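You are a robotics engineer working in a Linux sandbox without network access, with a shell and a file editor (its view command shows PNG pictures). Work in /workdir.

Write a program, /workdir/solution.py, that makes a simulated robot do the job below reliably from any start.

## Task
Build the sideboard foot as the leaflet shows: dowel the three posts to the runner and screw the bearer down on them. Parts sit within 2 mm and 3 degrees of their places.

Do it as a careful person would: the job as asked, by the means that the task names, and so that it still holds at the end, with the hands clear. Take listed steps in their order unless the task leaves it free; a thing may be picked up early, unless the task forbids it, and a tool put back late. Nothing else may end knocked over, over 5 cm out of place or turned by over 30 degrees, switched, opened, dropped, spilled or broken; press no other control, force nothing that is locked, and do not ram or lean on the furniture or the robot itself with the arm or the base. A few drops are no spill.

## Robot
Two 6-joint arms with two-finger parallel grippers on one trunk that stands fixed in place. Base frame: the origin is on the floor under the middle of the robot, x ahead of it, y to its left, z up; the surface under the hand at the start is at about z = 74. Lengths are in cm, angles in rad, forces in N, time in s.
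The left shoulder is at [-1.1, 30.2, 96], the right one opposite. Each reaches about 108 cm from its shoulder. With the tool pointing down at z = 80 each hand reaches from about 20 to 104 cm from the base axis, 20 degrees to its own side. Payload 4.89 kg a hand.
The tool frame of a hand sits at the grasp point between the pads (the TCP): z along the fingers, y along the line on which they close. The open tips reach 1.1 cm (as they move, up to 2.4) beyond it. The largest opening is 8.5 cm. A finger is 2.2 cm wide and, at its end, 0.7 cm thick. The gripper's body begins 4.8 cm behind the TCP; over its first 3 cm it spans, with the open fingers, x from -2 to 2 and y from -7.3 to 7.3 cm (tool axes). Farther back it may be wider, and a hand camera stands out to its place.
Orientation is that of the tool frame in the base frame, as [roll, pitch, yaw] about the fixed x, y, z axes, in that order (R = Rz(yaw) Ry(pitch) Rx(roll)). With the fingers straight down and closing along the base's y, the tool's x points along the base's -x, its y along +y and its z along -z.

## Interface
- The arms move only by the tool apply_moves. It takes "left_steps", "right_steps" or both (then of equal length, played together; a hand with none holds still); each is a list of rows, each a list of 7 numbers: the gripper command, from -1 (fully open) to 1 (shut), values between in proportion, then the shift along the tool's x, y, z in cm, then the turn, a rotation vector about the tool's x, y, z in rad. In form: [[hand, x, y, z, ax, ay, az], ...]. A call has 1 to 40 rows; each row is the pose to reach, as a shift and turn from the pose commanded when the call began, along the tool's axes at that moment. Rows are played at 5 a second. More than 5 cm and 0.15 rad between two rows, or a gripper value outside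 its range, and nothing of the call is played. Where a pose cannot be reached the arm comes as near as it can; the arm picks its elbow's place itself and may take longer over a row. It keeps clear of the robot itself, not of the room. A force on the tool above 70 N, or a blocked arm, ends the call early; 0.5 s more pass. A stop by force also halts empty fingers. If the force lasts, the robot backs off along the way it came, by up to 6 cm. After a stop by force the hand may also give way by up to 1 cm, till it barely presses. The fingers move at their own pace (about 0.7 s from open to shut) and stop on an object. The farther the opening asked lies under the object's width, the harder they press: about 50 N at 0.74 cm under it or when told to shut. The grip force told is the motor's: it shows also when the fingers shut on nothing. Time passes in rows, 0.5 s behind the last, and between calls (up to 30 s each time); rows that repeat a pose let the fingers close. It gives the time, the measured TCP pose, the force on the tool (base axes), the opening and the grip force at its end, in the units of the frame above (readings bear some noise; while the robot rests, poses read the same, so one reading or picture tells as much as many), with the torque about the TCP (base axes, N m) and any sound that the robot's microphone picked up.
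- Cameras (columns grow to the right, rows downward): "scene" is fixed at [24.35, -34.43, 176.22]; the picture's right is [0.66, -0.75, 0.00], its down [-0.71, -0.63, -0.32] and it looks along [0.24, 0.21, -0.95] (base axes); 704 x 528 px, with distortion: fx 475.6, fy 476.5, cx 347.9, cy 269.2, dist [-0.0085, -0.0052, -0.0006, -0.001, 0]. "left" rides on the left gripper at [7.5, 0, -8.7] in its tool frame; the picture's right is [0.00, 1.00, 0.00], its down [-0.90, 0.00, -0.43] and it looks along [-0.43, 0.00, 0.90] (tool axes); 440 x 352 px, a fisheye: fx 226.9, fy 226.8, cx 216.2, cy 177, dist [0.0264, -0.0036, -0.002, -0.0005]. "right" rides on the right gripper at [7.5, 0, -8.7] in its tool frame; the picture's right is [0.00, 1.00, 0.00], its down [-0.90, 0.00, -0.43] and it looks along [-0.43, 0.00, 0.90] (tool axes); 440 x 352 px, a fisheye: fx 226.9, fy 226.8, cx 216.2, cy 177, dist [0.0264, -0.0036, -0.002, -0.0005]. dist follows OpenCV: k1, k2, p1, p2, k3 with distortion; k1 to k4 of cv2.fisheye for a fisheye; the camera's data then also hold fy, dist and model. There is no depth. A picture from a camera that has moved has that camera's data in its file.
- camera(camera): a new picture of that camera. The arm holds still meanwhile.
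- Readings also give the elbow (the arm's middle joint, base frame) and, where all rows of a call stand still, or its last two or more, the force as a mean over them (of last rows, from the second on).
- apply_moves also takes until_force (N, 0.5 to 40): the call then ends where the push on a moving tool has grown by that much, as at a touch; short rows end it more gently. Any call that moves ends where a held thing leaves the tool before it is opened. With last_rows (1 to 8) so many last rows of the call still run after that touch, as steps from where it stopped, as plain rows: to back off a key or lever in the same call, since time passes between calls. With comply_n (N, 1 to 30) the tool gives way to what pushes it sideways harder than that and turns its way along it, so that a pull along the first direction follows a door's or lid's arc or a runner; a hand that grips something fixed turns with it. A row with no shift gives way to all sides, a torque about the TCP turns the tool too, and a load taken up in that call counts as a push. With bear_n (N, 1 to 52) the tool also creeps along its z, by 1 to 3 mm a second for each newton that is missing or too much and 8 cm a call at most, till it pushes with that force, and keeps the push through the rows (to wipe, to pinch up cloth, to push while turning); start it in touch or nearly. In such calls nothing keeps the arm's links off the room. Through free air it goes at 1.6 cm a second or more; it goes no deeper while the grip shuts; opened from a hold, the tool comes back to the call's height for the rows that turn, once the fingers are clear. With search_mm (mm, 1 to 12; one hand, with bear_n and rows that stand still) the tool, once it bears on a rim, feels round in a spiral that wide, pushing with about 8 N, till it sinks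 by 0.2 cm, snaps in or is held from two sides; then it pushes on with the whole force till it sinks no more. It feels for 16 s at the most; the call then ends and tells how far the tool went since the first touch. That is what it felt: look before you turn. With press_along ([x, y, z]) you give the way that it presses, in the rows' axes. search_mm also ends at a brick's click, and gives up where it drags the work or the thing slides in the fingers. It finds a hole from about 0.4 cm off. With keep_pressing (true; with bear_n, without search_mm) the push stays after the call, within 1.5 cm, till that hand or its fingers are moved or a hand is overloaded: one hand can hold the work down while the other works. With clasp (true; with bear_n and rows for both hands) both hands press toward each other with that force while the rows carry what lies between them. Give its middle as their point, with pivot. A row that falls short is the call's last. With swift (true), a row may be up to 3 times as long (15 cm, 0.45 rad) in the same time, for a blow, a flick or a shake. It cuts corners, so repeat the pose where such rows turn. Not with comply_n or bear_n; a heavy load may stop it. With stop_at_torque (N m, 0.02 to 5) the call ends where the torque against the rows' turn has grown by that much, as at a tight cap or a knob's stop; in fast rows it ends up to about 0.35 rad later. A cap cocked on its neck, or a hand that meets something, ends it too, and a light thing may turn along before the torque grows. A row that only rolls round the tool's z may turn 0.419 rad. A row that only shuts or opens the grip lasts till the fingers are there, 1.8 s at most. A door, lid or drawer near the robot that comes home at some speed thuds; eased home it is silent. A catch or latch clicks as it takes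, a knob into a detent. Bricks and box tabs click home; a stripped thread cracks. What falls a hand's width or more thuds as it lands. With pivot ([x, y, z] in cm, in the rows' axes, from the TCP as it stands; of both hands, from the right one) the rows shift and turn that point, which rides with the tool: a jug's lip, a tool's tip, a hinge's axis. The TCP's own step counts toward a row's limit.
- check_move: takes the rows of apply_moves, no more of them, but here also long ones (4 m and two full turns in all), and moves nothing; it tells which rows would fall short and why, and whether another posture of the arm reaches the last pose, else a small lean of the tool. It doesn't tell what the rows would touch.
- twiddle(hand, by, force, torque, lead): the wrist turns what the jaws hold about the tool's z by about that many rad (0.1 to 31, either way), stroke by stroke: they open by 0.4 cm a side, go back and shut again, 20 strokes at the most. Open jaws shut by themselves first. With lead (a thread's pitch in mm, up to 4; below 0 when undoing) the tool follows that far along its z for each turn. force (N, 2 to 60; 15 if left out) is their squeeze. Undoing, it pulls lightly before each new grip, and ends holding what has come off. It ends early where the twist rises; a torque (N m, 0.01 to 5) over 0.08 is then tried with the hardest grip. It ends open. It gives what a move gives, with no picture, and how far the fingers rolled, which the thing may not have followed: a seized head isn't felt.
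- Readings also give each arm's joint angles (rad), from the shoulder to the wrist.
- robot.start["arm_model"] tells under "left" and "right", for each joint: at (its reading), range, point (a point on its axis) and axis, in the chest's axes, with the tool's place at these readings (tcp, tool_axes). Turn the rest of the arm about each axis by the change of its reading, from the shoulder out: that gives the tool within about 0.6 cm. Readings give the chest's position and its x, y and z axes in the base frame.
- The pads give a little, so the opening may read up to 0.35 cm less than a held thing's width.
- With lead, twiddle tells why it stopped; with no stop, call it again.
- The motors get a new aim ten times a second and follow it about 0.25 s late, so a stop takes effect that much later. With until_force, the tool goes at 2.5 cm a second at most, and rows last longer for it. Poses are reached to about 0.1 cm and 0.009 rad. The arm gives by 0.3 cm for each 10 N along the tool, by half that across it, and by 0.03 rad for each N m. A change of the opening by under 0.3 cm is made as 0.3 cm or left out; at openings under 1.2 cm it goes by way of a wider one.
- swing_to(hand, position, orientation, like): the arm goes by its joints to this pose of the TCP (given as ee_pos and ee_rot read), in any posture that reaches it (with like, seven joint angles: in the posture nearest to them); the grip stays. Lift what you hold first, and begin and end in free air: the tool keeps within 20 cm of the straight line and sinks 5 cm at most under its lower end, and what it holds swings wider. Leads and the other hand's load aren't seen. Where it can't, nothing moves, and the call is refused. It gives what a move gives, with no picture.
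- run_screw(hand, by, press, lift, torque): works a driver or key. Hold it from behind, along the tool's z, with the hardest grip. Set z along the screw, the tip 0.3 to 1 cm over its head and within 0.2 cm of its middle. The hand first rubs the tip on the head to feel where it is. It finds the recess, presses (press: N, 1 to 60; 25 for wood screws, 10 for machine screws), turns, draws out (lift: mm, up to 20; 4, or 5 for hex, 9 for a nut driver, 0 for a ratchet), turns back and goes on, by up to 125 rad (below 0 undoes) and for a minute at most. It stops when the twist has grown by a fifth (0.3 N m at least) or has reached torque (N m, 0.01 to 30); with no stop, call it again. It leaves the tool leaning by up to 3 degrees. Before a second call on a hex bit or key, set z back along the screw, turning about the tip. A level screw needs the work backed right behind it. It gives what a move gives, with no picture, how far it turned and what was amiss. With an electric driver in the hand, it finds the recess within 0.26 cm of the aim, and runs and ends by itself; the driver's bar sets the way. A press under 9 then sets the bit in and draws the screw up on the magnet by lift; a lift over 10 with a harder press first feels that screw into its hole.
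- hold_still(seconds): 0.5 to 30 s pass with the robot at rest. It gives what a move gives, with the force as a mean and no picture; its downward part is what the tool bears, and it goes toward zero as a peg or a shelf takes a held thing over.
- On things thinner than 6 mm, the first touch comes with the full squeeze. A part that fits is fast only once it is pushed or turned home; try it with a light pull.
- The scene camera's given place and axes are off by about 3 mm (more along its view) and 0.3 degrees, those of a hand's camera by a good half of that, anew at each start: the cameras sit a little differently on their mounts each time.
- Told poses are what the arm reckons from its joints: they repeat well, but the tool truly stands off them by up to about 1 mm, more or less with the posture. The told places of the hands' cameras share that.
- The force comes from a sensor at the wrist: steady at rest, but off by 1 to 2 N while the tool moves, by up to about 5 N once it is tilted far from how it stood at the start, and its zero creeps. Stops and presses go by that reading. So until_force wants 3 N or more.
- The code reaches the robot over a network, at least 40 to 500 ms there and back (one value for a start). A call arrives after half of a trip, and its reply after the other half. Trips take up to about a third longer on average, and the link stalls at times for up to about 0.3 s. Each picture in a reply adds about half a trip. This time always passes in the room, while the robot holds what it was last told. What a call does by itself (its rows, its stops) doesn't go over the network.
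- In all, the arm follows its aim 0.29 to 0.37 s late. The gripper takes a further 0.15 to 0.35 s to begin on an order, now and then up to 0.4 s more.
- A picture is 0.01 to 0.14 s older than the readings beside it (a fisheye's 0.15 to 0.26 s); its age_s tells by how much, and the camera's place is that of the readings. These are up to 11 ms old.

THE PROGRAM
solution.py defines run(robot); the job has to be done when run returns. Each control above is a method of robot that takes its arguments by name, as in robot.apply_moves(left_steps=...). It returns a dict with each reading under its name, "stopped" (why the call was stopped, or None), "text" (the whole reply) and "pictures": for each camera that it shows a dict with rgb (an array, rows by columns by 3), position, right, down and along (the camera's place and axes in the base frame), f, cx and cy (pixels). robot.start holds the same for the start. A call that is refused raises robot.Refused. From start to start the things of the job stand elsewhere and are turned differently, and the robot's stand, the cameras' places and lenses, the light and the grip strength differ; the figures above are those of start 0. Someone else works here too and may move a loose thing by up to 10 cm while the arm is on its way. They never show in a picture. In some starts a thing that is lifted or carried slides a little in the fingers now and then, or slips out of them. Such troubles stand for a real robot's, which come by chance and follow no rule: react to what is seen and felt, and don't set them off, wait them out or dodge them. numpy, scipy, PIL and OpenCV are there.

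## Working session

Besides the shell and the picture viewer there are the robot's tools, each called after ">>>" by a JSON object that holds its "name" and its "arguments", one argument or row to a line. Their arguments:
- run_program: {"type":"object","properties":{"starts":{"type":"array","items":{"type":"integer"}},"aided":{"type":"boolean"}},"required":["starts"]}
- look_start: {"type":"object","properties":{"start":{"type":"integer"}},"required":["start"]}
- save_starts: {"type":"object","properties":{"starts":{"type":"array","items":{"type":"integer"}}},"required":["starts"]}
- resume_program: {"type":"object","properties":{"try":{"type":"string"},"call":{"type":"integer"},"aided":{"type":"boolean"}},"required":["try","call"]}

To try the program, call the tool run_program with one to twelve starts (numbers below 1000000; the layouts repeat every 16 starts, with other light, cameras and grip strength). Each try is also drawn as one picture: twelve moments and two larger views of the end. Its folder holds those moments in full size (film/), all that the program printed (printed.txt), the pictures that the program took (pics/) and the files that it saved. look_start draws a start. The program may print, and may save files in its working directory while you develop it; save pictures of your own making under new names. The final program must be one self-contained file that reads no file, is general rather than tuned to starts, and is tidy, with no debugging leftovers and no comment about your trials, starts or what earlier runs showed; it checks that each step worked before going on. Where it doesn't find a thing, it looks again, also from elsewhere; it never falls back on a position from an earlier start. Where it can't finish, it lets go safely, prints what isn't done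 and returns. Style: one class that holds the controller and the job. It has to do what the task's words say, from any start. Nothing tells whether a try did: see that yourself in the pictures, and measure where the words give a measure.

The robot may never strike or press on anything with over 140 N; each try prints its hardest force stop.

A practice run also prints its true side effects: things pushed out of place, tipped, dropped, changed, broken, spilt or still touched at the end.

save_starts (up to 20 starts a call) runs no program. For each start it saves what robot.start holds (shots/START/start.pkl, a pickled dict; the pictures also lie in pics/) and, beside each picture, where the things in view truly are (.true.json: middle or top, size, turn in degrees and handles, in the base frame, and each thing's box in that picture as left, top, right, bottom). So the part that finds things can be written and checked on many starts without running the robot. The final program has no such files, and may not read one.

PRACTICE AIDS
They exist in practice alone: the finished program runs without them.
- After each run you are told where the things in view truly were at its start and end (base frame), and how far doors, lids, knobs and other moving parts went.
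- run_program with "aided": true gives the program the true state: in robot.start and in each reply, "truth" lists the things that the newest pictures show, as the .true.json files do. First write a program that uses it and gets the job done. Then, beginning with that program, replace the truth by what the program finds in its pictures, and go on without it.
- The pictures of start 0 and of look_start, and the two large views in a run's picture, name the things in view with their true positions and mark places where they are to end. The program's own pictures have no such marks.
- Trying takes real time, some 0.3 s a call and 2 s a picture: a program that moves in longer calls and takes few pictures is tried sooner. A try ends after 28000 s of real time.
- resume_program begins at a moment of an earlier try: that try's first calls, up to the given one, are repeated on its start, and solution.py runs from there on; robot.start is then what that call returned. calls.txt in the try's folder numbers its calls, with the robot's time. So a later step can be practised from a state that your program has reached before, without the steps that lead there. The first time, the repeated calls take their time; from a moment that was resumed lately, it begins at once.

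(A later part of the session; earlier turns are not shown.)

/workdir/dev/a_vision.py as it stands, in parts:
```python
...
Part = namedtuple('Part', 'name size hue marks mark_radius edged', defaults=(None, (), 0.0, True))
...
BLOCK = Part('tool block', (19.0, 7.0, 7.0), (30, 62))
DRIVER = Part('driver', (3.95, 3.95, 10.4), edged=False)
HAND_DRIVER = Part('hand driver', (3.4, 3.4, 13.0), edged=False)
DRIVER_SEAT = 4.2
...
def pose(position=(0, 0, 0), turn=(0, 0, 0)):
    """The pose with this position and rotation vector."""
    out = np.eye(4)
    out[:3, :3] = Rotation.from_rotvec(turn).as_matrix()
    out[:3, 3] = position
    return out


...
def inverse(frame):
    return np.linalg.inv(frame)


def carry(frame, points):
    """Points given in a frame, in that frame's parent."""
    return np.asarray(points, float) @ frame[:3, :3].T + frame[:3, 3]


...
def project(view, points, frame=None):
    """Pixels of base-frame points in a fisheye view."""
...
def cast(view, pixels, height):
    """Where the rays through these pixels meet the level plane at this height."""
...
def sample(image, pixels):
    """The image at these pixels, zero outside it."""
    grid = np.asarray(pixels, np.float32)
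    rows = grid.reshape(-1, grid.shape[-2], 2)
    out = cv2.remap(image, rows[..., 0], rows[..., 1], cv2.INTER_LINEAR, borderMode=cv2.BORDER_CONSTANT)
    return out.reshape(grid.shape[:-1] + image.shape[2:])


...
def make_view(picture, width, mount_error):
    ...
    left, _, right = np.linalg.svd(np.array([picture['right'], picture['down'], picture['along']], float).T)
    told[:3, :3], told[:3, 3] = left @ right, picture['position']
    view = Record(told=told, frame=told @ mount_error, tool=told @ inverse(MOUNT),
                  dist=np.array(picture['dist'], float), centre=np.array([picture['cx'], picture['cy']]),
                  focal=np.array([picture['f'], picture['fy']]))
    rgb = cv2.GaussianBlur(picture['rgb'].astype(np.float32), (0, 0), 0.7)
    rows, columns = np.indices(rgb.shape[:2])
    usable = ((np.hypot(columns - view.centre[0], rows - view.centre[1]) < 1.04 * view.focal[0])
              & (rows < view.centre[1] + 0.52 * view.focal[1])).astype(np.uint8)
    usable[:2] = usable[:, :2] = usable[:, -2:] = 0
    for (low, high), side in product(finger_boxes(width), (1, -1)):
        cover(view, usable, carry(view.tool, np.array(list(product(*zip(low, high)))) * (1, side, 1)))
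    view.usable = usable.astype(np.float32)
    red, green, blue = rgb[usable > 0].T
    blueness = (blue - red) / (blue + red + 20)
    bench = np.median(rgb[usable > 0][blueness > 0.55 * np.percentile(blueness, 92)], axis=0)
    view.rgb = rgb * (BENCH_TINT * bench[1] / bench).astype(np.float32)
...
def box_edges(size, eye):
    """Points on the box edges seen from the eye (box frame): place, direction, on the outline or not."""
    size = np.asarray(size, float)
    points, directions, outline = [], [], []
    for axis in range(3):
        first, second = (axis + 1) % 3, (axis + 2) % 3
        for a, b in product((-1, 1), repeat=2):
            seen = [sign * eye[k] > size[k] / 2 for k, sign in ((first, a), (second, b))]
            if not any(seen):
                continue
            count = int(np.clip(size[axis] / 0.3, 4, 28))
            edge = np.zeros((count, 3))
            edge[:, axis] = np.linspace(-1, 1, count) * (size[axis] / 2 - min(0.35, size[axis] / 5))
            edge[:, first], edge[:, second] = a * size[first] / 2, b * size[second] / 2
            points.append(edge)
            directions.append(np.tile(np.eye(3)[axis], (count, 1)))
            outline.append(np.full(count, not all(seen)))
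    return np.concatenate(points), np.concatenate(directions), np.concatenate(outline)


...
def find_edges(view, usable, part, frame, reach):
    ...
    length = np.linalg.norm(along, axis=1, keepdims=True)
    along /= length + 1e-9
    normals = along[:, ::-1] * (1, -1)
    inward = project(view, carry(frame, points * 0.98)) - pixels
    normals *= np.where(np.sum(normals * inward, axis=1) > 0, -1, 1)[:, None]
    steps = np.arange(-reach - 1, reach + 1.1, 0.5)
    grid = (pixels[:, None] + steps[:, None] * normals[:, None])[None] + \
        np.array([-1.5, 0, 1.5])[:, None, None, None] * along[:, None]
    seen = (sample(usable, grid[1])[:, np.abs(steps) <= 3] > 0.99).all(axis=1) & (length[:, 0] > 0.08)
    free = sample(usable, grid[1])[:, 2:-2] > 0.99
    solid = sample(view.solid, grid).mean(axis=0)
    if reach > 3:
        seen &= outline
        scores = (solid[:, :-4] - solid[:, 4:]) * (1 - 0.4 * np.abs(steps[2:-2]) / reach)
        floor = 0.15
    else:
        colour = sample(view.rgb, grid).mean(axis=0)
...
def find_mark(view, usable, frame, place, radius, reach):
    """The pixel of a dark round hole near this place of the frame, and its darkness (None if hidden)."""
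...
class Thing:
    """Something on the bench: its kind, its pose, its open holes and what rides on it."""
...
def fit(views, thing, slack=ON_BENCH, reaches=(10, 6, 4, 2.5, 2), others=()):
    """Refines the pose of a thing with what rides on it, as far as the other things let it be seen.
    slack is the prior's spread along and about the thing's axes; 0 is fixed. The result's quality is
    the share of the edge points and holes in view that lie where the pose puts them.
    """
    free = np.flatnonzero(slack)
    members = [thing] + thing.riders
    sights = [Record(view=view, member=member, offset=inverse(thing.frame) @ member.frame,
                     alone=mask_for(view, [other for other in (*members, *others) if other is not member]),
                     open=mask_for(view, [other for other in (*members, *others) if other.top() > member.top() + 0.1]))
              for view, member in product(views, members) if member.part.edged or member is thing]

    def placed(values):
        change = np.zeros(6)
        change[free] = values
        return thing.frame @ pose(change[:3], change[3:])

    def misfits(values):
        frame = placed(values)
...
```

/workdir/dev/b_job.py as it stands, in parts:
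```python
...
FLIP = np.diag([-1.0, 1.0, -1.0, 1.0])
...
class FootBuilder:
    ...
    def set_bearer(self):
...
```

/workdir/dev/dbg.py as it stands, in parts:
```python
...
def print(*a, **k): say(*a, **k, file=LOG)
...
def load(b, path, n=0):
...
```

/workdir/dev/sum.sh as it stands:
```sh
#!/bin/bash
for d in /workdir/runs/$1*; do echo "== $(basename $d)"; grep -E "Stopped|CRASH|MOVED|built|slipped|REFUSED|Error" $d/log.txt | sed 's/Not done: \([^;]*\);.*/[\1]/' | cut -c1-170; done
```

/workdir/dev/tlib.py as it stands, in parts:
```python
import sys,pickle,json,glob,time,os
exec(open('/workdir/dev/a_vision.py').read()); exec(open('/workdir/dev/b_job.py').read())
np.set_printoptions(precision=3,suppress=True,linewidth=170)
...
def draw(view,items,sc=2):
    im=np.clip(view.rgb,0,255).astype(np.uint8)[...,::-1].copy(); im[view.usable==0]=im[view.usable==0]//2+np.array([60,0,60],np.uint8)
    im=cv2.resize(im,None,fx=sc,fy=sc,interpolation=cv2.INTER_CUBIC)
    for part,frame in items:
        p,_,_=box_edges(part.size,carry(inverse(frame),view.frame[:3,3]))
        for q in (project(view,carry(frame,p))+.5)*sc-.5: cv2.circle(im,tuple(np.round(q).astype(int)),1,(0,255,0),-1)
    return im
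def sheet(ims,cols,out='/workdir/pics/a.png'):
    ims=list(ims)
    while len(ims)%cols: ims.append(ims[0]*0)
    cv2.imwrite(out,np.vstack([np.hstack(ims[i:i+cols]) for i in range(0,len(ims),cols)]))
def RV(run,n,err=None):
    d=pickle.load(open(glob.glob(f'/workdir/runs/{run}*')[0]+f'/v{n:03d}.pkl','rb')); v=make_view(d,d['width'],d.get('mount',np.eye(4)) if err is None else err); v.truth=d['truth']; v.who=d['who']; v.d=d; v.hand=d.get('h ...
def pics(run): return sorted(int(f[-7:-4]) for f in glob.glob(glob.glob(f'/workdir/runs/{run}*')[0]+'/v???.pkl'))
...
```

>>> {"name": "run_program", "arguments": {
  "starts": [120,121,122,123,124,125],
  "aided": true
}}

```text
start 120: the program ran to its end; ended at 565 s after 276 calls; force stops 0; side effects: foot drivers power is still touched; picture: runs/024_start120/film.png
truly, at the start (base frame, cm): foot runner middle [47.9, -4.4, 75.3], turned -89.0 degrees; wide post middle [32.7, 19.2, 77.0], turned -172.0 degrees; narrow post middle [47.1, 21.4, 77.0], turned 156.0 degrees; wide post middle [39.6, 17.6, 77.0], turned 169.0 degrees; foot bearer middle [31.6, -5.7, 74.9], turned -86.0 degrees; wooden dowel middle [37.3, -31.3, 77.8], turned -82.0 degrees; wooden dowel middle [37.7, -34.3, 77.8], turned -82.0 degrees; wood screw middle [38.1, -37.3, 76.6], turned -82.0 degrees; wooden dowel middle [38.5, -40.2, 77.8], turned -82.0 degrees; wood screw middle [40.3, -30.9, 76.6], turned -82.0 degrees; wooden dowel middle [40.7, -33.9, 77.8], turned -82.0 degrees; wooden dowel middle [41.1, -36.8, 77.8], turned -82.0 degrees; wood screw middle [41.5, -39.8, 76.6], turned -82.0 degrees; cross screwdriver middle [59.9, -28.0, 84.1], turned -76.0 degrees; electric cross screwdriver middle [57.7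, -19.9, 89.9], turned -76.0 degrees; screw stand middle [39.4, -35.5, 75.9], turned -82.0 degrees
truly, at the end (base frame, cm): foot runner middle [48.0, -4.5, 75.3], turned -88.0 degrees; wide post middle [48.4, -17.0, 79.6], turned -97.0 degrees; narrow post middle [48.0, -4.5, 79.6], turned -96.0 degrees; wide post middle [47.6, 8.0, 79.6], turned -173.0 degrees; foot bearer middle [48.0, -4.5, 83.5], turned -88.0 degrees; electric cross screwdriver middle [48.4, -16.9, 99.6], turned -178.0 degrees; way bar (green end pushed in: it drives in; red: o middle [48.4, -16.4, 94.5], slid to 0.5 (shut -0.5, open 0.5); electric cross screwdriver shaft middle [48.4, -17.0, 89.2], turned to -7424.2 degrees (shut 0.0, open 360.0); cross screwdriver middle [59.9, -28.0, 84.1], turned -76.0 degrees; striped model door middle [43.7, 47.5, 79.5], turned -90.0 degrees; striped model door middle [47.2, 47.5, 79.5], turned -90.0 degrees; tool block middle [58.9, -24.1, 77.5], turned -76.0 degrees; wide back panel middle [50.7, 47.5, 79.5], turned -90.0 degrees; narrow back panel middle [54.2, 47.5, 79.5], turned -90.0 degrees; narrow back panel middle [57.7, 47.5, 79.5], turned -90.0 degrees; panel holder middle [52.5, 47.5, 75.5], turned -90.0 degrees
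truly, parts that move: way bar (green end pushed in: it drives in; red: o slides from -5 (shut) to 5 (open) mm: 5 at the start, 5 to 5 on the way, 5 at the end; electric cross screwdriver shaft turns from 0 (shut) to 360 (open) degrees: -0 at the start, -7424.2 to -0 on the way, -7424.2 at the end

start 121: the program ran to its end; ended at 745 s after 324 calls; force stops 0; side effects: foot drivers power is still touched; picture: runs/024_start121/film.png
truly, at the start (base frame, cm): foot runner middle [42.9, -5.2, 75.3], turned -90.0 degrees; wide post middle [40.7, 17.4, 77.0], turned 167.0 degrees; narrow post middle [33.6, 18.7, 77.0], turned 146.0 degrees; wide post middle [49.9, 27.1, 77.0], turned 173.0 degrees; foot bearer middle [31.5, -1.7, 74.9], turned -86.0 degrees; wooden dowel middle [35.3, -26.9, 77.8], turned -88.0 degrees; wooden dowel middle [35.4, -29.9, 77.8], turned -88.0 degrees; wood screw middle [35.5, -32.9, 76.6], turned -88.0 degrees; wooden dowel middle [35.5, -35.9, 77.8], turned -88.0 degrees; wood screw middle [38.3, -26.9, 76.6], turned -88.0 degrees; wooden dowel middle [38.4, -29.8, 77.8], turned -88.0 degrees; wooden dowel middle [38.5, -32.8, 77.8], turned -88.0 degrees; wood screw middle [38.6, -35.8, 76.6], turned -88.0 degrees; electric cross screwdriver middle [56.8, -31.0, 89.9], turned -75.0 degrees; cross screwdriver middle [59.0, -39.1, 84.1], turned -75.0 degrees; foot leaflet middle [70.9, 7.6, 87.3], turned -91.0 degrees
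truly, at the end (base frame, cm): foot runner middle [42.8, -5.0, 75.3], turned -89.0 degrees; wide post middle [42.5, 7.5, 79.6], turned 151.0 degrees; narrow post middle [42.8, -5.0, 79.6], turned -154.0 degrees; wide post middle [43.0, -17.5, 79.6], turned -48.0 degrees; foot bearer middle [42.8, -5.0, 83.5], turned -89.0 degrees; wood screw middle [42.6, 7.5, 82.2], turned -17.0 degrees; electric cross screwdriver middle [56.7, -31.0, 95.3], turned -76.0 degrees; way bar (green end pushed in: it drives in; red: o middle [56.3, -31.2, 90.2], slid to 0.5 (shut -0.5, open 0.5); electric cross screwdriver shaft middle [56.8, -31.1, 84.9], turned to -14794.8 degrees (shut 0.0, open 360.0); cross screwdriver middle [59.0, -39.1, 84.1], turned -75.0 degrees; tool block middle [57.9, -35.1, 77.5], turned -75.0 degrees; screw stand middle [36.9, -31.4, 75.9], turned -89.0 degrees; foot leaflet middle [70.9, 7.6, 87.3], turned -91.0 degrees
truly, parts that move: way bar (green end pushed in: it drives in; red: o slides from -5 (shut) to 5 (open) mm: 5 at the start, 5 to 5 on the way, 5 at the end; electric cross screwdriver shaft turns from 0 (shut) to 360 (open) degrees: -0 at the start, -14794.8 to -0 on the way, -14794.8 at the end

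start 122: the program ran to its end; ended at 628 s after 265 calls; force stops 2, the hardest at 70 N; side effects: foot drivers power is still touched; picture: runs/024_start122/film.png
truly, at the start (base frame, cm): foot runner middle [47.8, -1.4, 75.3], turned -91.0 degrees; wide post middle [36.8, 26.7, 77.0], turned 151.0 degrees; narrow post middle [50.4, 25.3, 77.0], turned 122.0 degrees; wide post middle [59.4, 12.4, 77.0], turned 148.0 degrees; foot bearer middle [33.4, 0.6, 74.9], turned -114.0 degrees; wooden dowel middle [37.2, -21.0, 77.8], turned -91.0 degrees; wooden dowel middle [37.2, -24.0, 77.8], turned -91.0 degrees; wood screw middle [37.2, -27.0, 76.6], turned -91.0 degrees; wooden dowel middle [37.1, -30.0, 77.8], turned -91.0 degrees; wood screw middle [40.2, -21.0, 76.6], turned -91.0 degrees; wooden dowel middle [40.2, -24.0, 77.8], turned -91.0 degrees; wooden dowel middle [40.1, -27.0, 77.8], turned -91.0 degrees; wood screw middle [40.2, -30.0, 76.6], turned -91.0 degrees; cross screwdriver middle [62.6, -35.7, 84.1], turned -95.0 degrees; electric cross screwdriver middle [63.2, -27.4, 89.9], turned -95.0 degrees; way bar (green end pushed in: it drives in; red: o middle [62.8, -27.3, 84.8], slid to 0.5 (shut -0.5, open 0.5)
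truly, at the end (base frame, cm): foot runner middle [47.6, -1.2, 75.3], turned -91.0 degrees; wide post middle [47.4, -13.7, 79.6], turned -98.0 degrees; narrow post middle [47.6, -1.2, 79.6], turned -172.0 degrees; wide post middle [47.9, 11.2, 79.6], turned -122.0 degrees; foot bearer middle [47.7, -1.3, 83.5], turned -91.0 degrees; wood screw middle [37.2, -27.0, 76.6], turned -91.0 degrees; wood screw middle [40.1, -30.0, 76.6], turned -90.0 degrees; electric cross screwdriver middle [47.1, -14.1, 99.6], turned -178.0 degrees; way bar (green end pushed in: it drives in; red: o middle [47.2, -13.5, 94.6], slid to 0.5 (shut -0.5, open 0.5); electric cross screwdriver shaft middle [47.3, -13.9, 89.2], turned to -7920.0 degrees (shut 0.0, open 360.0); striped model door middle [43.8, 47.5, 79.5], turned -90.0 degrees; striped model door middle [47.3, 47.5, 79.5], turned -90.0 degrees; wide back panel middle [50.8, 47.5, 79.5], turned -90.0 degrees; narrow back panel middle [54.3, 47.5, 79.5], turned -90.0 degrees; screw stand middle [38.7, -25.5, 75.9], turned -91.0 degrees; cross screwdriver middle [62.5, -35.7, 84.1], turned -95.0 degrees
truly, parts that move: way bar (green end pushed in: it drives in; red: o slides from -5 (shut) to 5 (open) mm: 5 at the start, 5 to 5 on the way, 5 at the end; electric cross screwdriver shaft turns from 0 (shut) to 360 (open) degrees: -0 at the start, -7920 to -0 on the way, -7920 at the end

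start 123: the program ran to its end; ended at 583 s after 279 calls; force stops 3, the hardest at 70 N; side effects: foot drivers power is still touched; picture: runs/024_start123/film.png
truly, at the start (base frame, cm): foot runner middle [43.6, -7.1, 75.3], turned -89.0 degrees; wide post middle [28.9, 25.5, 77.0], turned -156.0 degrees; narrow post middle [47.4, 24.4, 77.0], turned 137.0 degrees; wide post middle [54.8, 14.4, 77.0], turned 164.0 degrees; foot bearer middle [27.5, -6.0, 74.9], turned -90.0 degrees; wooden dowel middle [30.9, -33.4, 77.8], turned -63.0 degrees; wooden dowel middle [32.3, -36.1, 77.8], turned -63.0 degrees; wood screw middle [33.7, -38.8, 76.6], turned -63.0 degrees; wooden dowel middle [34.9, -41.5, 77.8], turned -63.0 degrees; wood screw middle [33.7, -32.1, 76.6], turned -63.0 degrees; wooden dowel middle [34.9, -34.8, 77.8], turned -63.0 degrees; wooden dowel middle [36.3, -37.4, 77.8], turned -63.0 degrees; wood screw middle [37.7, -40.1, 76.6], turned -63.0 degrees; cross screwdriver middle [57.7, -38.6, 84.1], turned -90.0 degrees; electric cross screwdriver middle [57.6, -30.2, 89.9], turned -90.0 degrees; way bar (green end pushed in: it drives in; red: o middle [57.1, -30.2, 84.8], slid to 0.5 (shut -0.5, open 0.5)
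truly, at the end (base frame, cm): foot runner middle [43.7, -7.3, 75.3], turned -91.0 degrees; wide post middle [43.5, -19.8, 79.6], turned -92.0 degrees; narrow post middle [43.7, -7.3, 79.6], turned -107.0 degrees; wide post middle [43.9, 5.2, 79.6], turned -105.0 degrees; foot bearer middle [43.7, -7.3, 83.5], turned -91.0 degrees; electric cross screwdriver middle [43.5, -19.6, 99.5], turned -178.0 degrees; way bar (green end pushed in: it drives in; red: o middle [43.5, -19.2, 94.5], slid to 0.5 (shut -0.5, open 0.5); electric cross screwdriver shaft middle [43.5, -19.7, 89.1], turned to -5236.6 degrees (shut 0.0, open 360.0); striped model door middle [43.7, 47.5, 79.5], turned -90.0 degrees; striped model door middle [47.2, 47.5, 79.5], turned -90.0 degrees; cross screwdriver middle [57.7, -38.6, 84.1], turned -90.0 degrees; wide back panel middle [50.7, 47.5, 79.5], turned -90.0 degrees; narrow back panel middle [54.2, 47.5, 79.5], turned -90.0 degrees; narrow back panel middle [57.7, 47.5, 79.5], turned -90.0 degrees; tool block middle [57.7, -34.5, 77.5], turned -90.0 degrees; panel holder middle [52.5, 47.5, 75.5], turned -90.0 degrees
truly, parts that move: way bar (green end pushed in: it drives in; red: o slides from -5 (shut) to 5 (open) mm: 5 at the start, 5 to 5 on the way, 5 at the end; electric cross screwdriver shaft turns from 0 (shut) to 360 (open) degrees: -0 at the start, -5236.6 to -0 on the way, -5236.6 at the end

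start 124: the program ran to its end; ended at 667 s after 292 calls; force stops 0; side effects: foot drivers power is still touched; picture: runs/024_start124/film.png
truly, at the start (base frame, cm): foot runner middle [56.1, -17.6, 75.3], turned -100.0 degrees; wide post middle [46.5, 15.3, 77.0], turned -177.0 degrees; narrow post middle [54.4, 18.5, 77.0], turned 138.0 degrees; wide post middle [62.3, 11.7, 77.0], turned 175.0 degrees; foot bearer middle [41.4, -10.1, 74.9], turned -74.0 degrees; wooden dowel middle [44.9, -43.2, 77.8], turned -122.0 degrees; wooden dowel middle [43.3, -45.8, 77.8], turned -122.0 degrees; wood screw middle [41.7, -48.4, 76.6], turned -122.0 degrees; wooden dowel middle [40.1, -50.9, 77.8], turned -122.0 degrees; wood screw middle [47.4, -44.8, 76.6], turned -122.0 degrees; wooden dowel middle [45.8, -47.3, 77.8], turned -122.0 degrees; wooden dowel middle [44.2, -49.9, 77.8], turned -122.0 degrees; wood screw middle [42.7, -52.5, 76.6], turned -122.0 degrees; foot leaflet middle [82.4, -1.3, 87.3], turned -87.0 degrees; cross screwdriver middle [70.5, -46.7, 84.1], turned -85.0 degrees; electric cross screwdriver middle [69.6, -38.4, 89.9], turned -85.0 degrees
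truly, at the end (base frame, cm): foot runner middle [56.3, -17.6, 75.3], turned -100.0 degrees; wide post middle [54.2, -29.9, 79.6], turned -41.0 degrees; narrow post middle [56.3, -17.6, 79.6], turned 159.0 degrees; wide post middle [58.3, -5.2, 79.6], turned 155.0 degrees; foot bearer middle [56.2, -17.6, 83.5], turned -100.0 degrees; wood screw middle [42.7, -52.5, 76.6], turned -122.0 degrees; electric cross screwdriver middle [58.3, -5.2, 99.5], turned -179.0 degrees; way bar (green end pushed in: it drives in; red: o middle [58.3, -4.7, 94.4], slid to 0.5 (shut -0.5, open 0.5); electric cross screwdriver shaft middle [58.3, -5.2, 89.1], turned to -10116.6 degrees (shut 0.0, open 360.0); striped model door middle [53.7, 37.5, 79.5], turned -90.0 degrees; striped model door middle [57.2, 37.5, 79.5], turned -90.0 degrees; wide back panel middle [60.7, 37.5, 79.5], turned -90.0 degrees; foot leaflet middle [82.4, -1.3, 87.3], turned -87.0 degrees; narrow back panel middle [64.2, 37.5, 79.5], turned -90.0 degrees; panel holder middle [62.5, 37.5, 75.5], turned -90.0 degrees; narrow back panel middle [67.7, 37.5, 79.5], turned -90.0 degrees
truly, parts that move: way bar (green end pushed in: it drives in; red: o slides from -5 (shut) to 5 (open) mm: 5 at the start, 5 to 5 on the way, 5 at the end; electric cross screwdriver shaft turns from 0 (shut) to 360 (open) degrees: -0 at the start, -10116.6 to -0 on the way, -10116.6 at the end

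start 125: the program ran to its end; ended at 670 s after 302 calls; force stops 1, the hardest at 70 N; side effects: foot drivers power is still touched; picture: runs/024_start125/film.png
truly, at the start (base frame, cm): foot runner middle [54.6, -14.4, 75.3], turned -72.0 degrees; wide post middle [40.3, 16.0, 77.0], turned 179.0 degrees; narrow post middle [47.9, 14.4, 77.0], turned 131.0 degrees; wide post middle [70.2, 13.4, 77.0], turned 154.0 degrees; foot bearer middle [38.9, -9.7, 74.9], turned -80.0 degrees; wooden dowel middle [32.7, -36.3, 77.8], turned -94.0 degrees; wooden dowel middle [32.5, -39.3, 77.8], turned -94.0 degrees; wood screw middle [32.3, -42.3, 76.6], turned -94.0 degrees; wooden dowel middle [32.0, -45.2, 77.8], turned -94.0 degrees; wood screw middle [35.7, -36.5, 76.6], turned -94.0 degrees; wooden dowel middle [35.4, -39.4, 77.8], turned -94.0 degrees; wooden dowel middle [35.2, -42.4, 77.8], turned -94.0 degrees; wood screw middle [35.1, -45.4, 76.6], turned -94.0 degrees; electric cross screwdriver middle [55.7, -42.8, 89.9], turned -65.0 degrees; cross screwdriver middle [59.3, -50.4, 84.1], turned -65.0 degrees; way bar (green end pushed in: it drives in; red: o middle [55.3, -43.0, 84.8], slid to 0.5 (shut -0.5, open 0.5)
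truly, at the end (base frame, cm): foot runner middle [54.4, -14.6, 75.3], turned -72.0 degrees; wide post middle [50.5, -2.7, 79.6], turned 158.0 degrees; narrow post middle [54.4, -14.6, 79.6], turned 131.0 degrees; wide post middle [58.2, -26.5, 79.6], turned -32.0 degrees; foot bearer middle [54.4, -14.6, 83.5], turned -72.0 degrees; wood screw middle [35.0, -45.5, 76.6], turned -94.0 degrees; electric cross screwdriver middle [51.0, -3.0, 99.6], turned -178.0 degrees; way bar (green end pushed in: it drives in; red: o middle [50.8, -2.4, 94.5], slid to 0.5 (shut -0.5, open 0.5); electric cross screwdriver shaft middle [50.6, -2.8, 89.2], turned to -9906.0 degrees (shut 0.0, open 360.0); striped model door middle [48.7, 37.5, 79.5], turned -90.0 degrees; striped model door middle [52.2, 37.5, 79.5], turned -90.0 degrees; wide back panel middle [55.7, 37.5, 79.5], turned -90.0 degrees; narrow back panel middle [59.2, 37.5, 79.5], turned -90.0 degrees; narrow back panel middle [62.7, 37.5, 79.5], turned -90.0 degrees; panel holder middle [57.5, 37.5, 75.5], turned -90.0 degrees; wide back panel middle [66.2, 37.5, 79.5], turned -90.0 degrees
truly, parts that move: way bar (green end pushed in: it drives in; red: o slides from -5 (shut) to 5 (open) mm: 5 at the start, 5 to 5 on the way, 5 at the end; electric cross screwdriver shaft turns from 0 (shut) to 360 (open) degrees: -0 at the start, -9906 to -0 on the way, -9906 at the end
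```

```bash
cd /workdir; dev/sum.sh 024; for s in 120 121 122 123 124 125; do echo == $s; sed -n '/STEP 11/,$p' runs/024_start$s/log.txt | grep -E -B1 -A2 "run_driver" | grep -E "run_driver|settle|\||take_screw<set.* \[|drive_screw<set.* \[" | grep -v "pic r" | awk '/run_driver|\|/{print prev; print; prev=""; next} {prev=$0}' | grep . | sed -E 's/<set_[a-z_]*//; s/<finish?//; s/ F \[.*g [0-9]+//; s/ +/ /g' | cut -c1-210; done
```

```text
== 024_start120
Stopped: the screw does not go home. [drive the right screw]
== 024_start121
Stopped: the driver does not go into its block. [put the driver back]
== 024_start122
Stopped: the screw does not go home. [drive the right screw]
== 024_start123
Stopped: the screw does not go home. [drive the right screw]
== 024_start124
Stopped: the screw does not go home. [drive the left screw]
== 024_start125
The bearer has slipped out of the left hand.
Stopped: the screw does not go home. [drive the left screw]
== 120
#264 t470 r take_screw<persist [ 40.25 -30.93 98.21] 
#265 t513 r run_driver<take_screw<persist<fini [ 40.36 -31.03 99.77] rot [179.98 -0.11 114.54] 
 | turned: 0.0
#266 t515 r take_screw<persist [ 40.37 -31.04 102.77] 
#273 t564 r run_driver<drive_screw<persist<fin [ 48.37 -16.86 103.92] rot [-179.69 1.03 -178.49] the twist has grown
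 | heard: click
 | turned: 0.0
== 121
#266 t461 r settle<take_screw<persist [ 38.4 -26.73 98.25] 
#267 t504 r run_driver<take_screw<persist<fini [ 38.27 -26.84 99.64] rot [179.81 0.29 113.91] 
 | turned: 0.0
#268 t506 r take_screw<persist [ 38.26 -26.85 102.6 ] 
#275 t545 r run_driver<drive_screw<persist<fin [ 42.78 -17.72 103.29] rot [ 179.52 0.57 -178.6 ] the twist has grown
 | heard: click
 | turned: 0.0
#281 t553 r settle<take_screw<persist [ 35.43 -32.86 98.31] 
#282 t593 r run_driver<take_screw<persist<fini [ 35.53 -32.77 99.66] rot [-179.81 0.29 113.8 ] 
 | turned: 0.0
#283 t595 r take_screw<persist [ 35.51 -32.76 102.6 ] 
#290 t636 r run_driver<drive_screw<persist<fin [ 42.72 7.43 103.38] rot [ 179.92 0. -178.49] the twist has grown
 | heard: click
 | turned: 0.0
#295 t644 r take_screw<persist [ 38.58 -35.79 98.22] 
#296 t675 r run_driver<take_screw<persi [ 38.47 -35.93 99.83] rot [ 179.81 0.29 -179.92] 
 | turned: 0.0
#297 t677 r take_screw<persist [ 38.45 -35.94 102.88] 
#311 t727 r run_driver<drive_screw<pers [ 42.64 -5.03 103.37] rot [ 179.81 1.2 -178.49] the twist has grown
 | heard: click
 | turned: 0.0
== 122
#252 t519 r settle<take_screw<persist [ 40.32 -20.93 98.23] 
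#253 t559 r run_driver<take_screw<persist<fini [ 40.35 -21.04 100. ] rot [-179.69 0.23 113.91] 
 | turned: 0.0
#254 t562 r take_screw<persist [ 40.32 -21.08 103.03] 
#262 t627 r run_driver<drive_screw<persist<fin [ 46.97 -14.21 103.8 ] rot [ 179.29 0.52 -178.43] the twist has grown
 | turned: 0.0
== 123
#267 t497 r settle<take_screw<persist [ 33.73 -32.14 98.13] 
#268 t537 r run_driver<take_screw<persist<fini [ 33.7 -32.24 100.08] rot [-180.04 -0.23 114.03] 
 | turned: 0.0
#269 t539 r take_screw<persist [ 33.68 -32.22 103.06] 
#276 t582 r run_driver<drive_screw<persist<fin [ 43.49 -19.58 103.54] rot [-179.41 0.46 -178.55] the twist has grown
 | heard: click
 | turned: 0.0
== 124
#266 t488 r settle<take_screw<persist [ 47.51 -44.81 98.23] 
#267 t529 r run_driver<take_screw<persist<fini [ 47.55 -44.87 99.73] rot [179.81 0. 113.8 ] 
 | turned: 0.0
#268 t531 r take_screw<persist [ 47.52 -44.87 102.74] 
#275 t575 r run_driver<drive_screw<persist<fin [ 54.03 -29.82 103.23] rot [-179.92 0.63 -178.43] the twist has grown
 | heard: click
 | turned: 0.0
#280 t583 r take_screw<persist [ 41.79 -48.41 98.25] 
#281 t623 r run_driver<take_screw<persist<fini [ 41.73 -48.18 99.77] rot [-179.64 0.69 114.14] 
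 | turned: 0.0
#282 t625 r take_screw<persist [ 41.71 -48.18 102.73] 
#289 t666 r run_driver<drive_screw<persist<fin [ 58.27 -5.24 103.59] rot [ 179.92 0.57 -178.6 ] the twist has grown
 | heard: click
 | turned: 0.0
== 125
#272 t499 r settle<take_screw<persist [ 35.69 -36.51 98.07] 
#273 t530 r run_driver<take_screw<persist<fini [ 35.63 -36.52 99.58] rot [ 179.81 0.29 -179.81] 
 | turned: 0.0
#274 t532 r take_screw<persist [ 35.58 -36.49 102.57] 
#281 t569 r run_driver<drive_screw<persist<fin [ 58.16 -26.75 103.27] rot [ 178.89 0.4 -177.8 ] the twist has grown
 | heard: click
 | turned: 0.0
#290 t582 r settle<take_screw<persist [ 32.41 -42.28 98.27] 
#291 t625 r run_driver<take_screw<persist<fini [ 32.22 -42.35 99.76] rot [179.81 0.11 114.14] 
 | turned: 0.0
#292 t627 r take_screw<persist [ 32.25 -42.35 102.74] 
#299 t669 r run_driver<drive_screw<persist<fin [ 50.83 -2.94 103.61] rot [ 179.01 0. -178.32] the twist has grown
 | heard: click
 | turned: 0.0
```

```bash
cd /workdir; for s in 120 121 122 123 124 125; do echo == $s; grep "INHAND driver" runs/024_start$s/log.txt | sed -E 's/#([0-9]+) pic r ([a-z]+<?[a-z_]*).*INHAND driver \[ *([^ ]+) +([^ ]+) +([^ ]+) *\] tilt ([0-9]+).*/\1:\3,\4,\5,t\6/' | tr '\n' ' '; echo; grep -E "INHAND (dowel|wide|narrow|bearer)" runs/024_start$s/log.txt | sed -E 's/.*INHAND ([a-z]).*\[ *([^ ]+) +([^ ]+) +([^ ]+) *\] tilt.*/\1\4/' | tr '\n' ' '; echo;  grep -c "lay_bearer<set_bearer.*TOUCH" runs/024_start$s/log.txt; done; sed -n '/STEP 14/,$p' runs/024_start121/log.txt | cut -c1-150; grep -E "fit (stand|runner).*(take_screw|drive_screw)" runs/024*/log.txt | sed -E 's/.*start([0-9]+).*fit (.).*q([0-9.]+).*err (.*\]).*/\1 \2 \3 \4/' | paste - - -
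```

```text
== 120
261:-0.07,0.01,3.75,t0 263:-0.05,0.03,3.82,t0 268:0.05,-0.04,3.71,t0 270:0.06,-0.02,4.33,t0 272:0.02,-0.03,4.31,t0 275:0.05,-0.02,4.32,t1 
d2.81 d2.75 w0.69 w0.69 w0.72 d2.82 n0.75 n0.75 n1. d2.76 d2.79 w0.66 w0.66 w0.68 b1.49 b1.49 
2
== 121
261:0.03,0.04,3.74,t0 263:0.05,0.03,3.74,t0 270:0.08,-0.05,3.78,t0 272:0.11,-0.01,3.78,t0 274:0.03,0.02,3.73,t0 277:0.04,0.03,3.72,t1 279:0.03,0.05,3.82,t0 285:-0.02,0.02,3.78,t0 287:0.08,0.,3.76,t0 289:0.01,0.02,3.78,t0 292:0.04,-0.01,3.75,t0 294:0.03,-0.02,3.76,t0 299:0.06,0.03,3.83,t0 308:0.03,-0.,3.81,t0 310:0.06,0.01,3.81,t0 313:0.1,0.05,3.74,t0 318:0.09,-0.03,3.76,t1 323:0.02,0.04,3.77,t1 
d2.78 d2.72 w0.77 w0.77 w0.84 d2.73 n0.8 n0.8 n0.74 d2.84 d2.84 w0.65 w0.65 w0.59 b1.48 b1.45 
2
== 122
248:0.03,-0.08,3.69,t0 250:-0.05,-0.03,3.7,t0 256:0.02,-0.03,4.17,t0 258:0.02,-0.03,4.25,t0 261:0.03,-0.01,4.23,t0 264:-0.1,0.05,4.2,t2 
d2.71 d2.88 w0.75 w0.75 w0.78 d2.81 n0.67 n0.67 n0.72 d2.65 d2.89 w0.78 w0.78 w0.8 b1.64 
1
== 123
262:0.04,0.04,3.74,t0 264:0.03,0.05,4.05,t0 271:0.03,-0.05,4.03,t0 273:0.05,-0.04,4.,t0 275:0.,-0.02,4.09,t0 278:0.02,0.02,4.04,t1 
d2.73 d2.82 w0.65 w0.65 w0.63 d2.76 n0.57 n0.57 n0.61 d2.89 d2.73 w0.61 w0.61 w0.61 b1.48 
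1
== 124
259:0.04,0.07,3.7,t0 261:-0.01,-0.01,3.76,t0 270:-0.04,-0.05,3.72,t0 272:0.03,-0.01,3.77,t0 274:0.01,0.01,3.7,t0 277:-0.02,0.02,3.67,t0 279:-0.03,-0.05,3.76,t0 284:-0.07,0.02,3.7,t1 286:-0.,-0.,4.13,t1 288:0.05,-0.,4.08,t1 291:0.01,0.03,4.09,t0 
d2.85 d2.79 w0.67 w0.67 w0.65 d2.63 n0.63 n0.63 n0.64 d2.66 d2.77 w1.15 w1.15 w1.13 b1.47 
1
== 125
267:0.03,0.07,3.71,t0 269:-0.1,-0.12,3.7,t1 276:-0.09,-0.1,3.76,t0 278:-0.1,-0.11,3.81,t0 280:-0.07,-0.13,3.76,t0 283:-0.14,-0.12,3.77,t1 285:-0.04,-0.06,3.76,t0 294:-0.14,-0.,3.78,t1 296:-0.18,-0.07,4.1,t1 298:-0.21,-0.12,4.06,t1 301:-0.17,-0.14,4.01,t2 
d2.88 d2.83 w0.76 w0.76 w0.68 d2.77 n0.63 n0.63 n0.64 d2.76 d2.9 w0.67 w0.67 w0.69 b1.48 
1
STEP 14 put the driver back
#317 t738 r travel<watch<return_driver [ 56.84 -31.01 109.56] F [ 0.3 -0.1 -4.2] w 4.2 g 55 
#318 pic r watch<return_driver<persist INHAND driver [ 0.09 -0.03  3.76] tilt 1 model [-0.01  0.04  2.39]
   fit tool block q1.00 n[35 23] m0 d [0.07 0.   0.  ] [0.  0.  0.1] err [] fit_thing<watch<return_driver<
#319 t741 r return_driver<persist<finish [ 56.85 -31.12 100.57] F [ 0.1 -0.7 -3.5] w 4.2 g 55 
#320 t742 r settle<return_driver<persist [ 56.78 -31.03 100.57] F [ 0.8 -0.8 -3.1] w 4.2 g 54 
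#321 t744 r lower<return_driver<persist [ 56.73 -30.99  99.07] F [-0.2  0.4 -2.6] w 4.2 g 54 TOUCH
Stopped: the driver does not go into its block. Not done: put the driver back; check the foot.
#322 pic l finish 
#323 pic r finish INHAND driver [0.02 0.04 3.77] tilt 1 model [-0.01  0.04  2.39]
#324 pic s finish 
120 s 1.00 []	120 r 0.84 [ 0.02 -0.01  0.  ]	121 s 1.00 []
121 r 0.89 [-0.11  0.05  0.  ]	121 s 1.00 []	121 r 0.82 [-0.03  0.08  0.  ]
121 s 1.00 []	121 r 0.97 [-0.03  0.13  0.  ]	122 s 1.00 []
122 r 0.91 [ 0.01 -0.01  0.  ]	123 s 1.00 []	123 r 0.86 [-0.09 -0.02  0.  ]
124 s 1.00 []	124 r 0.91 [-0.01  0.07  0.  ]	124 s 1.00 []
124 r 0.86 [-0.08  0.13  0.  ]	125 s 1.00 []	125 r 0.94 [-0.03  0.02  0.  ]
125 s 1.00 []	125 r 0.88 [0.02 0.07 0.  ]	
```

```bash
cd /workdir; cat > dev/t17.py <<'E'
exec(open('/workdir/dev/tlib.py').read())
ims=[]
for run,ns in (('024_start120',(263,270)),('024_start125',(267,298)),('024_start121',(313,318))):
    for n in ns:
        v=RV(run,n); T=v.d['tools']['right']; ih=v.d['held']['right'][1]
        ims.append(draw(v,[(DRIVER,T@ih)],2)[200:,230:640])
sheet(ims,3)
E
python3 dev/t17.py
```

```text
(no output)
```

View /workdir/pics/a.png

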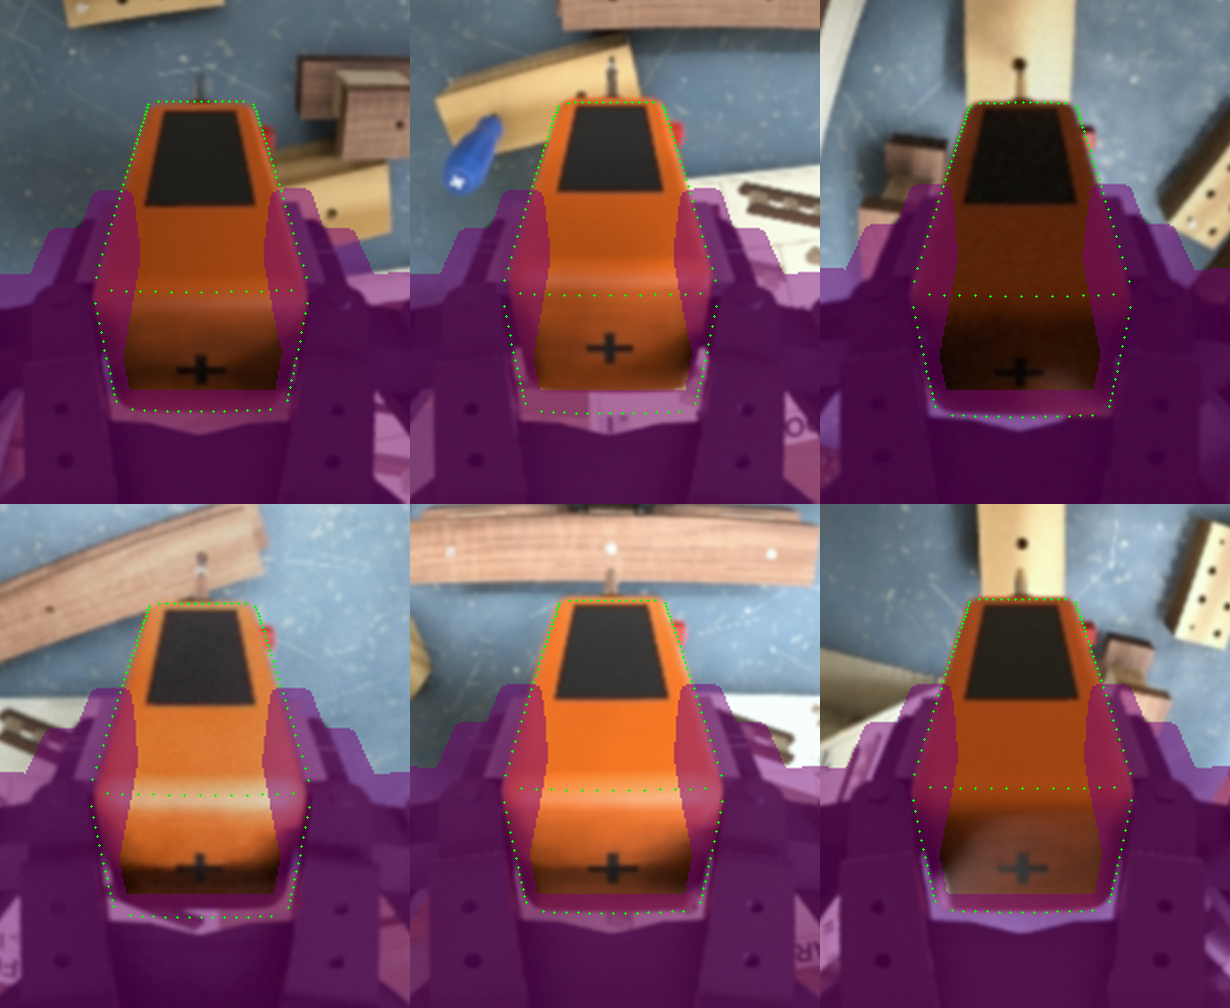

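```bash
cd /workdir; python3 - <<'E'
a=open('dev/a_vision.py').read()
def rep(old,new,n=1):
    global a
    assert a.count(old)>=1 and (n==0 or a.count(old)==n),old
    a=a.replace(old,new)
rep("view.centre[1] + 0.52 * view.focal[1]","view.centre[1] + 0.56 * view.focal[1]")
rep(" & (length[:, 0] > 0.08)"," & (length[:, 0] > 0.08) & part.edged")
rep("for view, member in product(views, members) if member.part.edged or member is thing]","for view, member in product(views, members)]")
rep("DRIVER = Part('driver', (3.95, 3.95, 10.4), edged=False)\n","DRIVER = Part('driver', (3.95, 3.95, 10.4))\nDRIVER_CROSS = Part('cross', (1.0, 1.0, 0.0), None, (0.0,), 0.3, edged=False)\nDRIVER_PANEL = Part('panel', (0.0, 3.0, 5.0))\n")
rep("count = int(np.clip(size[axis] / 0.3, 4, 28))","count = int(np.clip(size[axis] / 0.3, 4, 28)) * (size[axis] > 0)")
open('dev/a_vision.py','w').write(a)
E
cat > dev/t18.py <<'E'
exec(open('/workdir/dev/tlib.py').read())
data=[]
for run in sorted(os.path.basename(d) for d in glob.glob('/workdir/runs/024*')+['/workdir/runs/023_start114']):
    for n in pics(run):
        if n<240: continue
        d=pickle.load(open(f'/workdir/runs/{run}/v{n:03d}.pkl','rb'))
        if d['hand']!='right' or not d['held']['right'] or d['held']['right'][0]!='driver' or 'finish'==d['who']: continue
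        v=RV(run,n); T=d['tools']['right']
        t={t['name']:np.array(t['centre']) for t in v.truth}
        if 'electric cross screwdriver shaft' not in t: continue
        data.append((run,n,v,T,carry(inverse(T),t['electric cross screwdriver']),carry(inverse(T),t['electric cross screwdriver shaft'])))
pickle.dump(data,open('/workdir/dev/drv.pkl','wb'))
out=[]
for run,n,v,T,c,s in data:
    if c[2]>3.85: continue
    g=np.stack(np.meshgrid(np.arange(-2,2,.01),np.arange(0,8,.01)),-1); p=np.dstack([np.full(g.shape[:2],2.1),g])
    red=sample(v.rgb,project(v,carry(T,p)))[...,0]
    col=np.gradient(cv2.GaussianBlur(red[:,150:250].mean(1)[:,None],(0,0),5)[:,0]); z0=np.argmin(col[:400]); z1=400+np.argmax(col[400:])
    ws=[]
    for z in (z0+60,z1-80):
        r=np.gradient(cv2.GaussianBlur(red[z-30:z+30].mean(0)[:,None],(0,0),3)[:,0]); a=np.argmin(r[:200]); b=200+np.argmax(r[200:]); ws+=[(b-a)/100,(a+b)/200-2]
    px,dk=find_mark(v,v.usable,T@FLIP,np.array([0,0,3.0]),0.3,0.6)
    cr=carry(inverse(T),cast(v,px,(T@pose((0,0,-3)))[2,3])) if px is not None else np.zeros(3)
    out.append((int(run[-3:]),z0/100,z1/100,*ws,*cr[:2],dk or 0,*c,*s))
out=np.array(out)
for r in np.unique(out[:,0]): print(out[out[:,0]==r].mean(0).round(2),(out[:,0]==r).sum())
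print(np.mean([out[out[:,0]==r].mean(0) for r in np.unique(out[:,0])],0).round(3))
E
python3 dev/t18.py
```

```text
[114.     0.07   6.43   2.57   0.05   2.59   0.03  -0.19   0.05   0.27  -0.04  -0.04   3.73   0.03  -0.04  14.11] 15
[120.     0.1    6.51   2.59  -0.02   2.58  -0.04   0.01   0.01   0.24  -0.02  -0.     3.76   0.02  -0.05  14.13] 3
[121.     0.14   6.59   2.61  -0.     2.62  -0.01  -0.05   0.01   0.23   0.05   0.01   3.77   0.08  -0.02  14.16] 17
[122.     0.1    6.93   2.92  -0.16   2.78   0.04  -0.14   0.02   0.22  -0.01  -0.06   3.69   0.02  -0.09  14.1 ] 2
[123.     0.11   6.67   2.63   0.04   2.63   0.04   0.09   0.12   0.06   0.04   0.04   3.74   0.04   0.01  14.14] 1
[124.     0.08   6.32   2.56   0.01   2.56  -0.01  -0.11   0.02   0.24  -0.01  -0.     3.72   0.05  -0.02  14.1 ] 8
[125.     0.2    6.27   2.52  -0.02   2.47  -0.1   -0.24  -0.01   0.26  -0.08  -0.07   3.76  -0.    -0.06  14.14] 8
[121.286   0.114   6.533   2.628  -0.013   2.604  -0.004  -0.09    0.031   0.216  -0.01   -0.016   3.74    0.034  -0.038  14.125]
```

```bash
cd /workdir; sed -i "s/Part('panel', (0.0, 3.0, 5.0))/Part('panel', (0.0, 2.6, 6.4))/" dev/a_vision.py; cat > dev/t19.py <<'E'
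exec(open('/workdir/dev/tlib.py').read())
data=pickle.load(open('/workdir/dev/drv.pkl','rb'))
def signs(frame):
    cross=Thing(DRIVER_CROSS,frame@pose((0,0,CZ))); cross.riders=[Thing(DRIVER_PANEL,frame@pose((PX,0,PZ)))]; return cross
CZ,PX,PZ=map(float,sys.argv[1:4])
out=[]
for run,n,v,T,c,s in data:
    ih=pose((0,0,2.35))@FLIP@pose(turn=(0,0,np.pi)); ih=v.d['held']['right'][1]; fits=[]
    for slide in (0,0.35,0.7):
        fits.append(fit([v],signs(T@pose((0,0,slide))@ih),(0.3,0.2,0.5,0.02,0.05,0.01),(3,3,2,2)))
        if fits[-1].quality>0.9: break
    f=max(fits,key=lambda f:f.quality); m=inverse(T)@f.frame@pose((0,0,-CZ))
    out.append((int(run[-3:]),n,f.quality,len(f.marks),*(carry(m,(0,0,-1.39))-c),*(carry(m,(0,0,-11.78))-s),*carry(m,(0,0,-21))[:2]))
out=np.array(out)
for r in np.unique(out[:,0]): o=out[out[:,0]==r]; print(int(r),len(o),'minq',o[:,2].min().round(2),'m',o[:,3].mean().round(2),'err',o[:,4:10].mean(0).round(2),'sd',o[:,4:10].std(0).round(2),'tip',o[:,10:].mean(0).round(2),o[:,10:].std(0).round(2))
print(np.mean([out[out[:,0]==r].mean(0) for r in np.unique(out[:,0])],0).round(3)[4:])
E
python3 dev/t19.py 5.4 2.1 -0.95
```

```text
114 15 minq 0.47 m 0.93 err [-0.03  0.07  0.03  0.07  0.03  0.04] sd [0.05 0.02 0.09 0.03 0.04 0.08] tip [ 0.24 -0.06] [0.2  0.05]
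120 5 minq 0.47 m 1.0 err [-0.08 -0.01  0.14 -0.04 -0.03  0.15] sd [0.02 0.04 0.08 0.06 0.05 0.06] tip [ 0.03 -0.09] [0.09 0.12]
121 17 minq 0.46 m 1.0 err [-0.03 -0.01 -0.02 -0.03 -0.01 -0.02] sd [0.06 0.03 0.1  0.04 0.05 0.1 ] tip [ 0.09 -0.04] [0.08 0.1 ]
122 5 minq 0.48 m 1.0 err [-0.01  0.03  0.05  0.03  0.02  0.05] sd [0.09 0.02 0.21 0.23 0.05 0.22] tip [ 0.13 -0.04] [0.42 0.11]
123 5 minq 0.47 m 0.8 err [-0.02 -0.    0.05  0.05  0.01  0.06] sd [0.05 0.03 0.07 0.03 0.02 0.06] tip [0.15 0.01] [0.04 0.04]
124 10 minq 0.48 m 1.0 err [-0.09  0.    0.05 -0.13 -0.01  0.06] sd [0.03 0.04 0.1  0.04 0.06 0.1 ] tip [-0.05 -0.06] [0.06 0.1 ]
125 10 minq 0.37 m 1.0 err [-0.02  0.06 -0.09 -0.04  0.06 -0.08] sd [0.1  0.06 0.25 0.2  0.06 0.26] tip [0.01 0.01] [0.37 0.1 ]
[-0.04   0.018  0.031 -0.013  0.01   0.039  0.086 -0.037]
```

```bash
cd /workdir; sed -i "s/Part('panel', (0.0, 2.6, 6.4))/Part('panel', (6.4, 2.6, 0.0))/" dev/a_vision.py; sed -i "s/frame@pose((PX,0,PZ))/frame@pose((PX,0,PZ),(0,np.pi\/2,0))/" dev/t19.py; python3 dev/t19.py 5.4 2.1 -0.95;  python3 dev/t19.py 5.35 2.12 -0.95
```

```text
114 15 minq 0.93 m 0.93 err [-0.03  0.07  0.03  0.07  0.03  0.04] sd [0.05 0.02 0.09 0.03 0.04 0.08] tip [ 0.24 -0.06] [0.2  0.05]
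120 5 minq 0.95 m 1.0 err [-0.08 -0.01  0.14 -0.04 -0.03  0.15] sd [0.02 0.04 0.08 0.06 0.05 0.06] tip [ 0.03 -0.09] [0.09 0.12]
121 17 minq 0.93 m 1.0 err [-0.03 -0.01 -0.02 -0.03 -0.01 -0.02] sd [0.06 0.03 0.1  0.04 0.05 0.1 ] tip [ 0.09 -0.04] [0.08 0.1 ]
122 5 minq 0.95 m 1.0 err [-0.01  0.03  0.05  0.03  0.02  0.05] sd [0.09 0.02 0.21 0.23 0.05 0.22] tip [ 0.13 -0.04] [0.43 0.11]
123 5 minq 0.93 m 0.8 err [-0.02 -0.    0.05  0.05  0.01  0.06] sd [0.05 0.03 0.07 0.03 0.02 0.06] tip [0.15 0.01] [0.04 0.04]
124 10 minq 0.95 m 1.0 err [-0.09  0.    0.05 -0.13 -0.01  0.06] sd [0.03 0.04 0.1  0.04 0.06 0.1 ] tip [-0.05 -0.06] [0.06 0.1 ]
125 10 minq 0.79 m 1.0 err [-0.02  0.06 -0.09 -0.04  0.06 -0.08] sd [0.1  0.06 0.26 0.21 0.06 0.26] tip [0.01 0.  ] [0.37 0.11]
[-0.04   0.018  0.031 -0.013  0.01   0.038  0.086 -0.038]
114 15 minq 0.93 m 0.93 err [-0.03  0.07 -0.02  0.06  0.03 -0.02] sd [0.05 0.02 0.08 0.04 0.04 0.08] tip [ 0.22 -0.05] [0.22 0.05]
120 5 minq 0.98 m 1.0 err [-0.08 -0.01  0.07 -0.06 -0.03  0.08] sd [0.02 0.04 0.08 0.06 0.05 0.06] tip [-0.02 -0.09] [0.09 0.12]
121 17 minq 0.95 m 1.0 err [-0.03 -0.01 -0.08 -0.05 -0.   -0.08] sd [0.06 0.03 0.09 0.03 0.05 0.1 ] tip [ 0.05 -0.03] [0.08 0.1 ]
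122 5 minq 0.95 m 1.0 err [-0.01  0.03 -0.01  0.02  0.02 -0.01] sd [0.1  0.02 0.21 0.23 0.05 0.22] tip [ 0.1  -0.04] [0.43 0.11]
123 5 minq 0.93 m 0.8 err [-0.02 -0.    0.    0.02  0.01  0.01] sd [0.05 0.03 0.06 0.02 0.02 0.04] tip [0.1  0.01] [0.04 0.04]
124 10 minq 0.98 m 1.0 err [-0.09  0.   -0.01 -0.15 -0.01  0.  ] sd [0.02 0.04 0.1  0.05 0.06 0.1 ] tip [-0.08 -0.06] [0.08 0.1 ]
125 10 minq 0.75 m 1.0 err [-0.02  0.06 -0.17 -0.12  0.06 -0.17] sd [0.11 0.07 0.25 0.08 0.07 0.26] tip [-0.13  0.  ] [0.13 0.11]
[-0.039  0.019 -0.033 -0.04   0.01  -0.025  0.033 -0.038]
```

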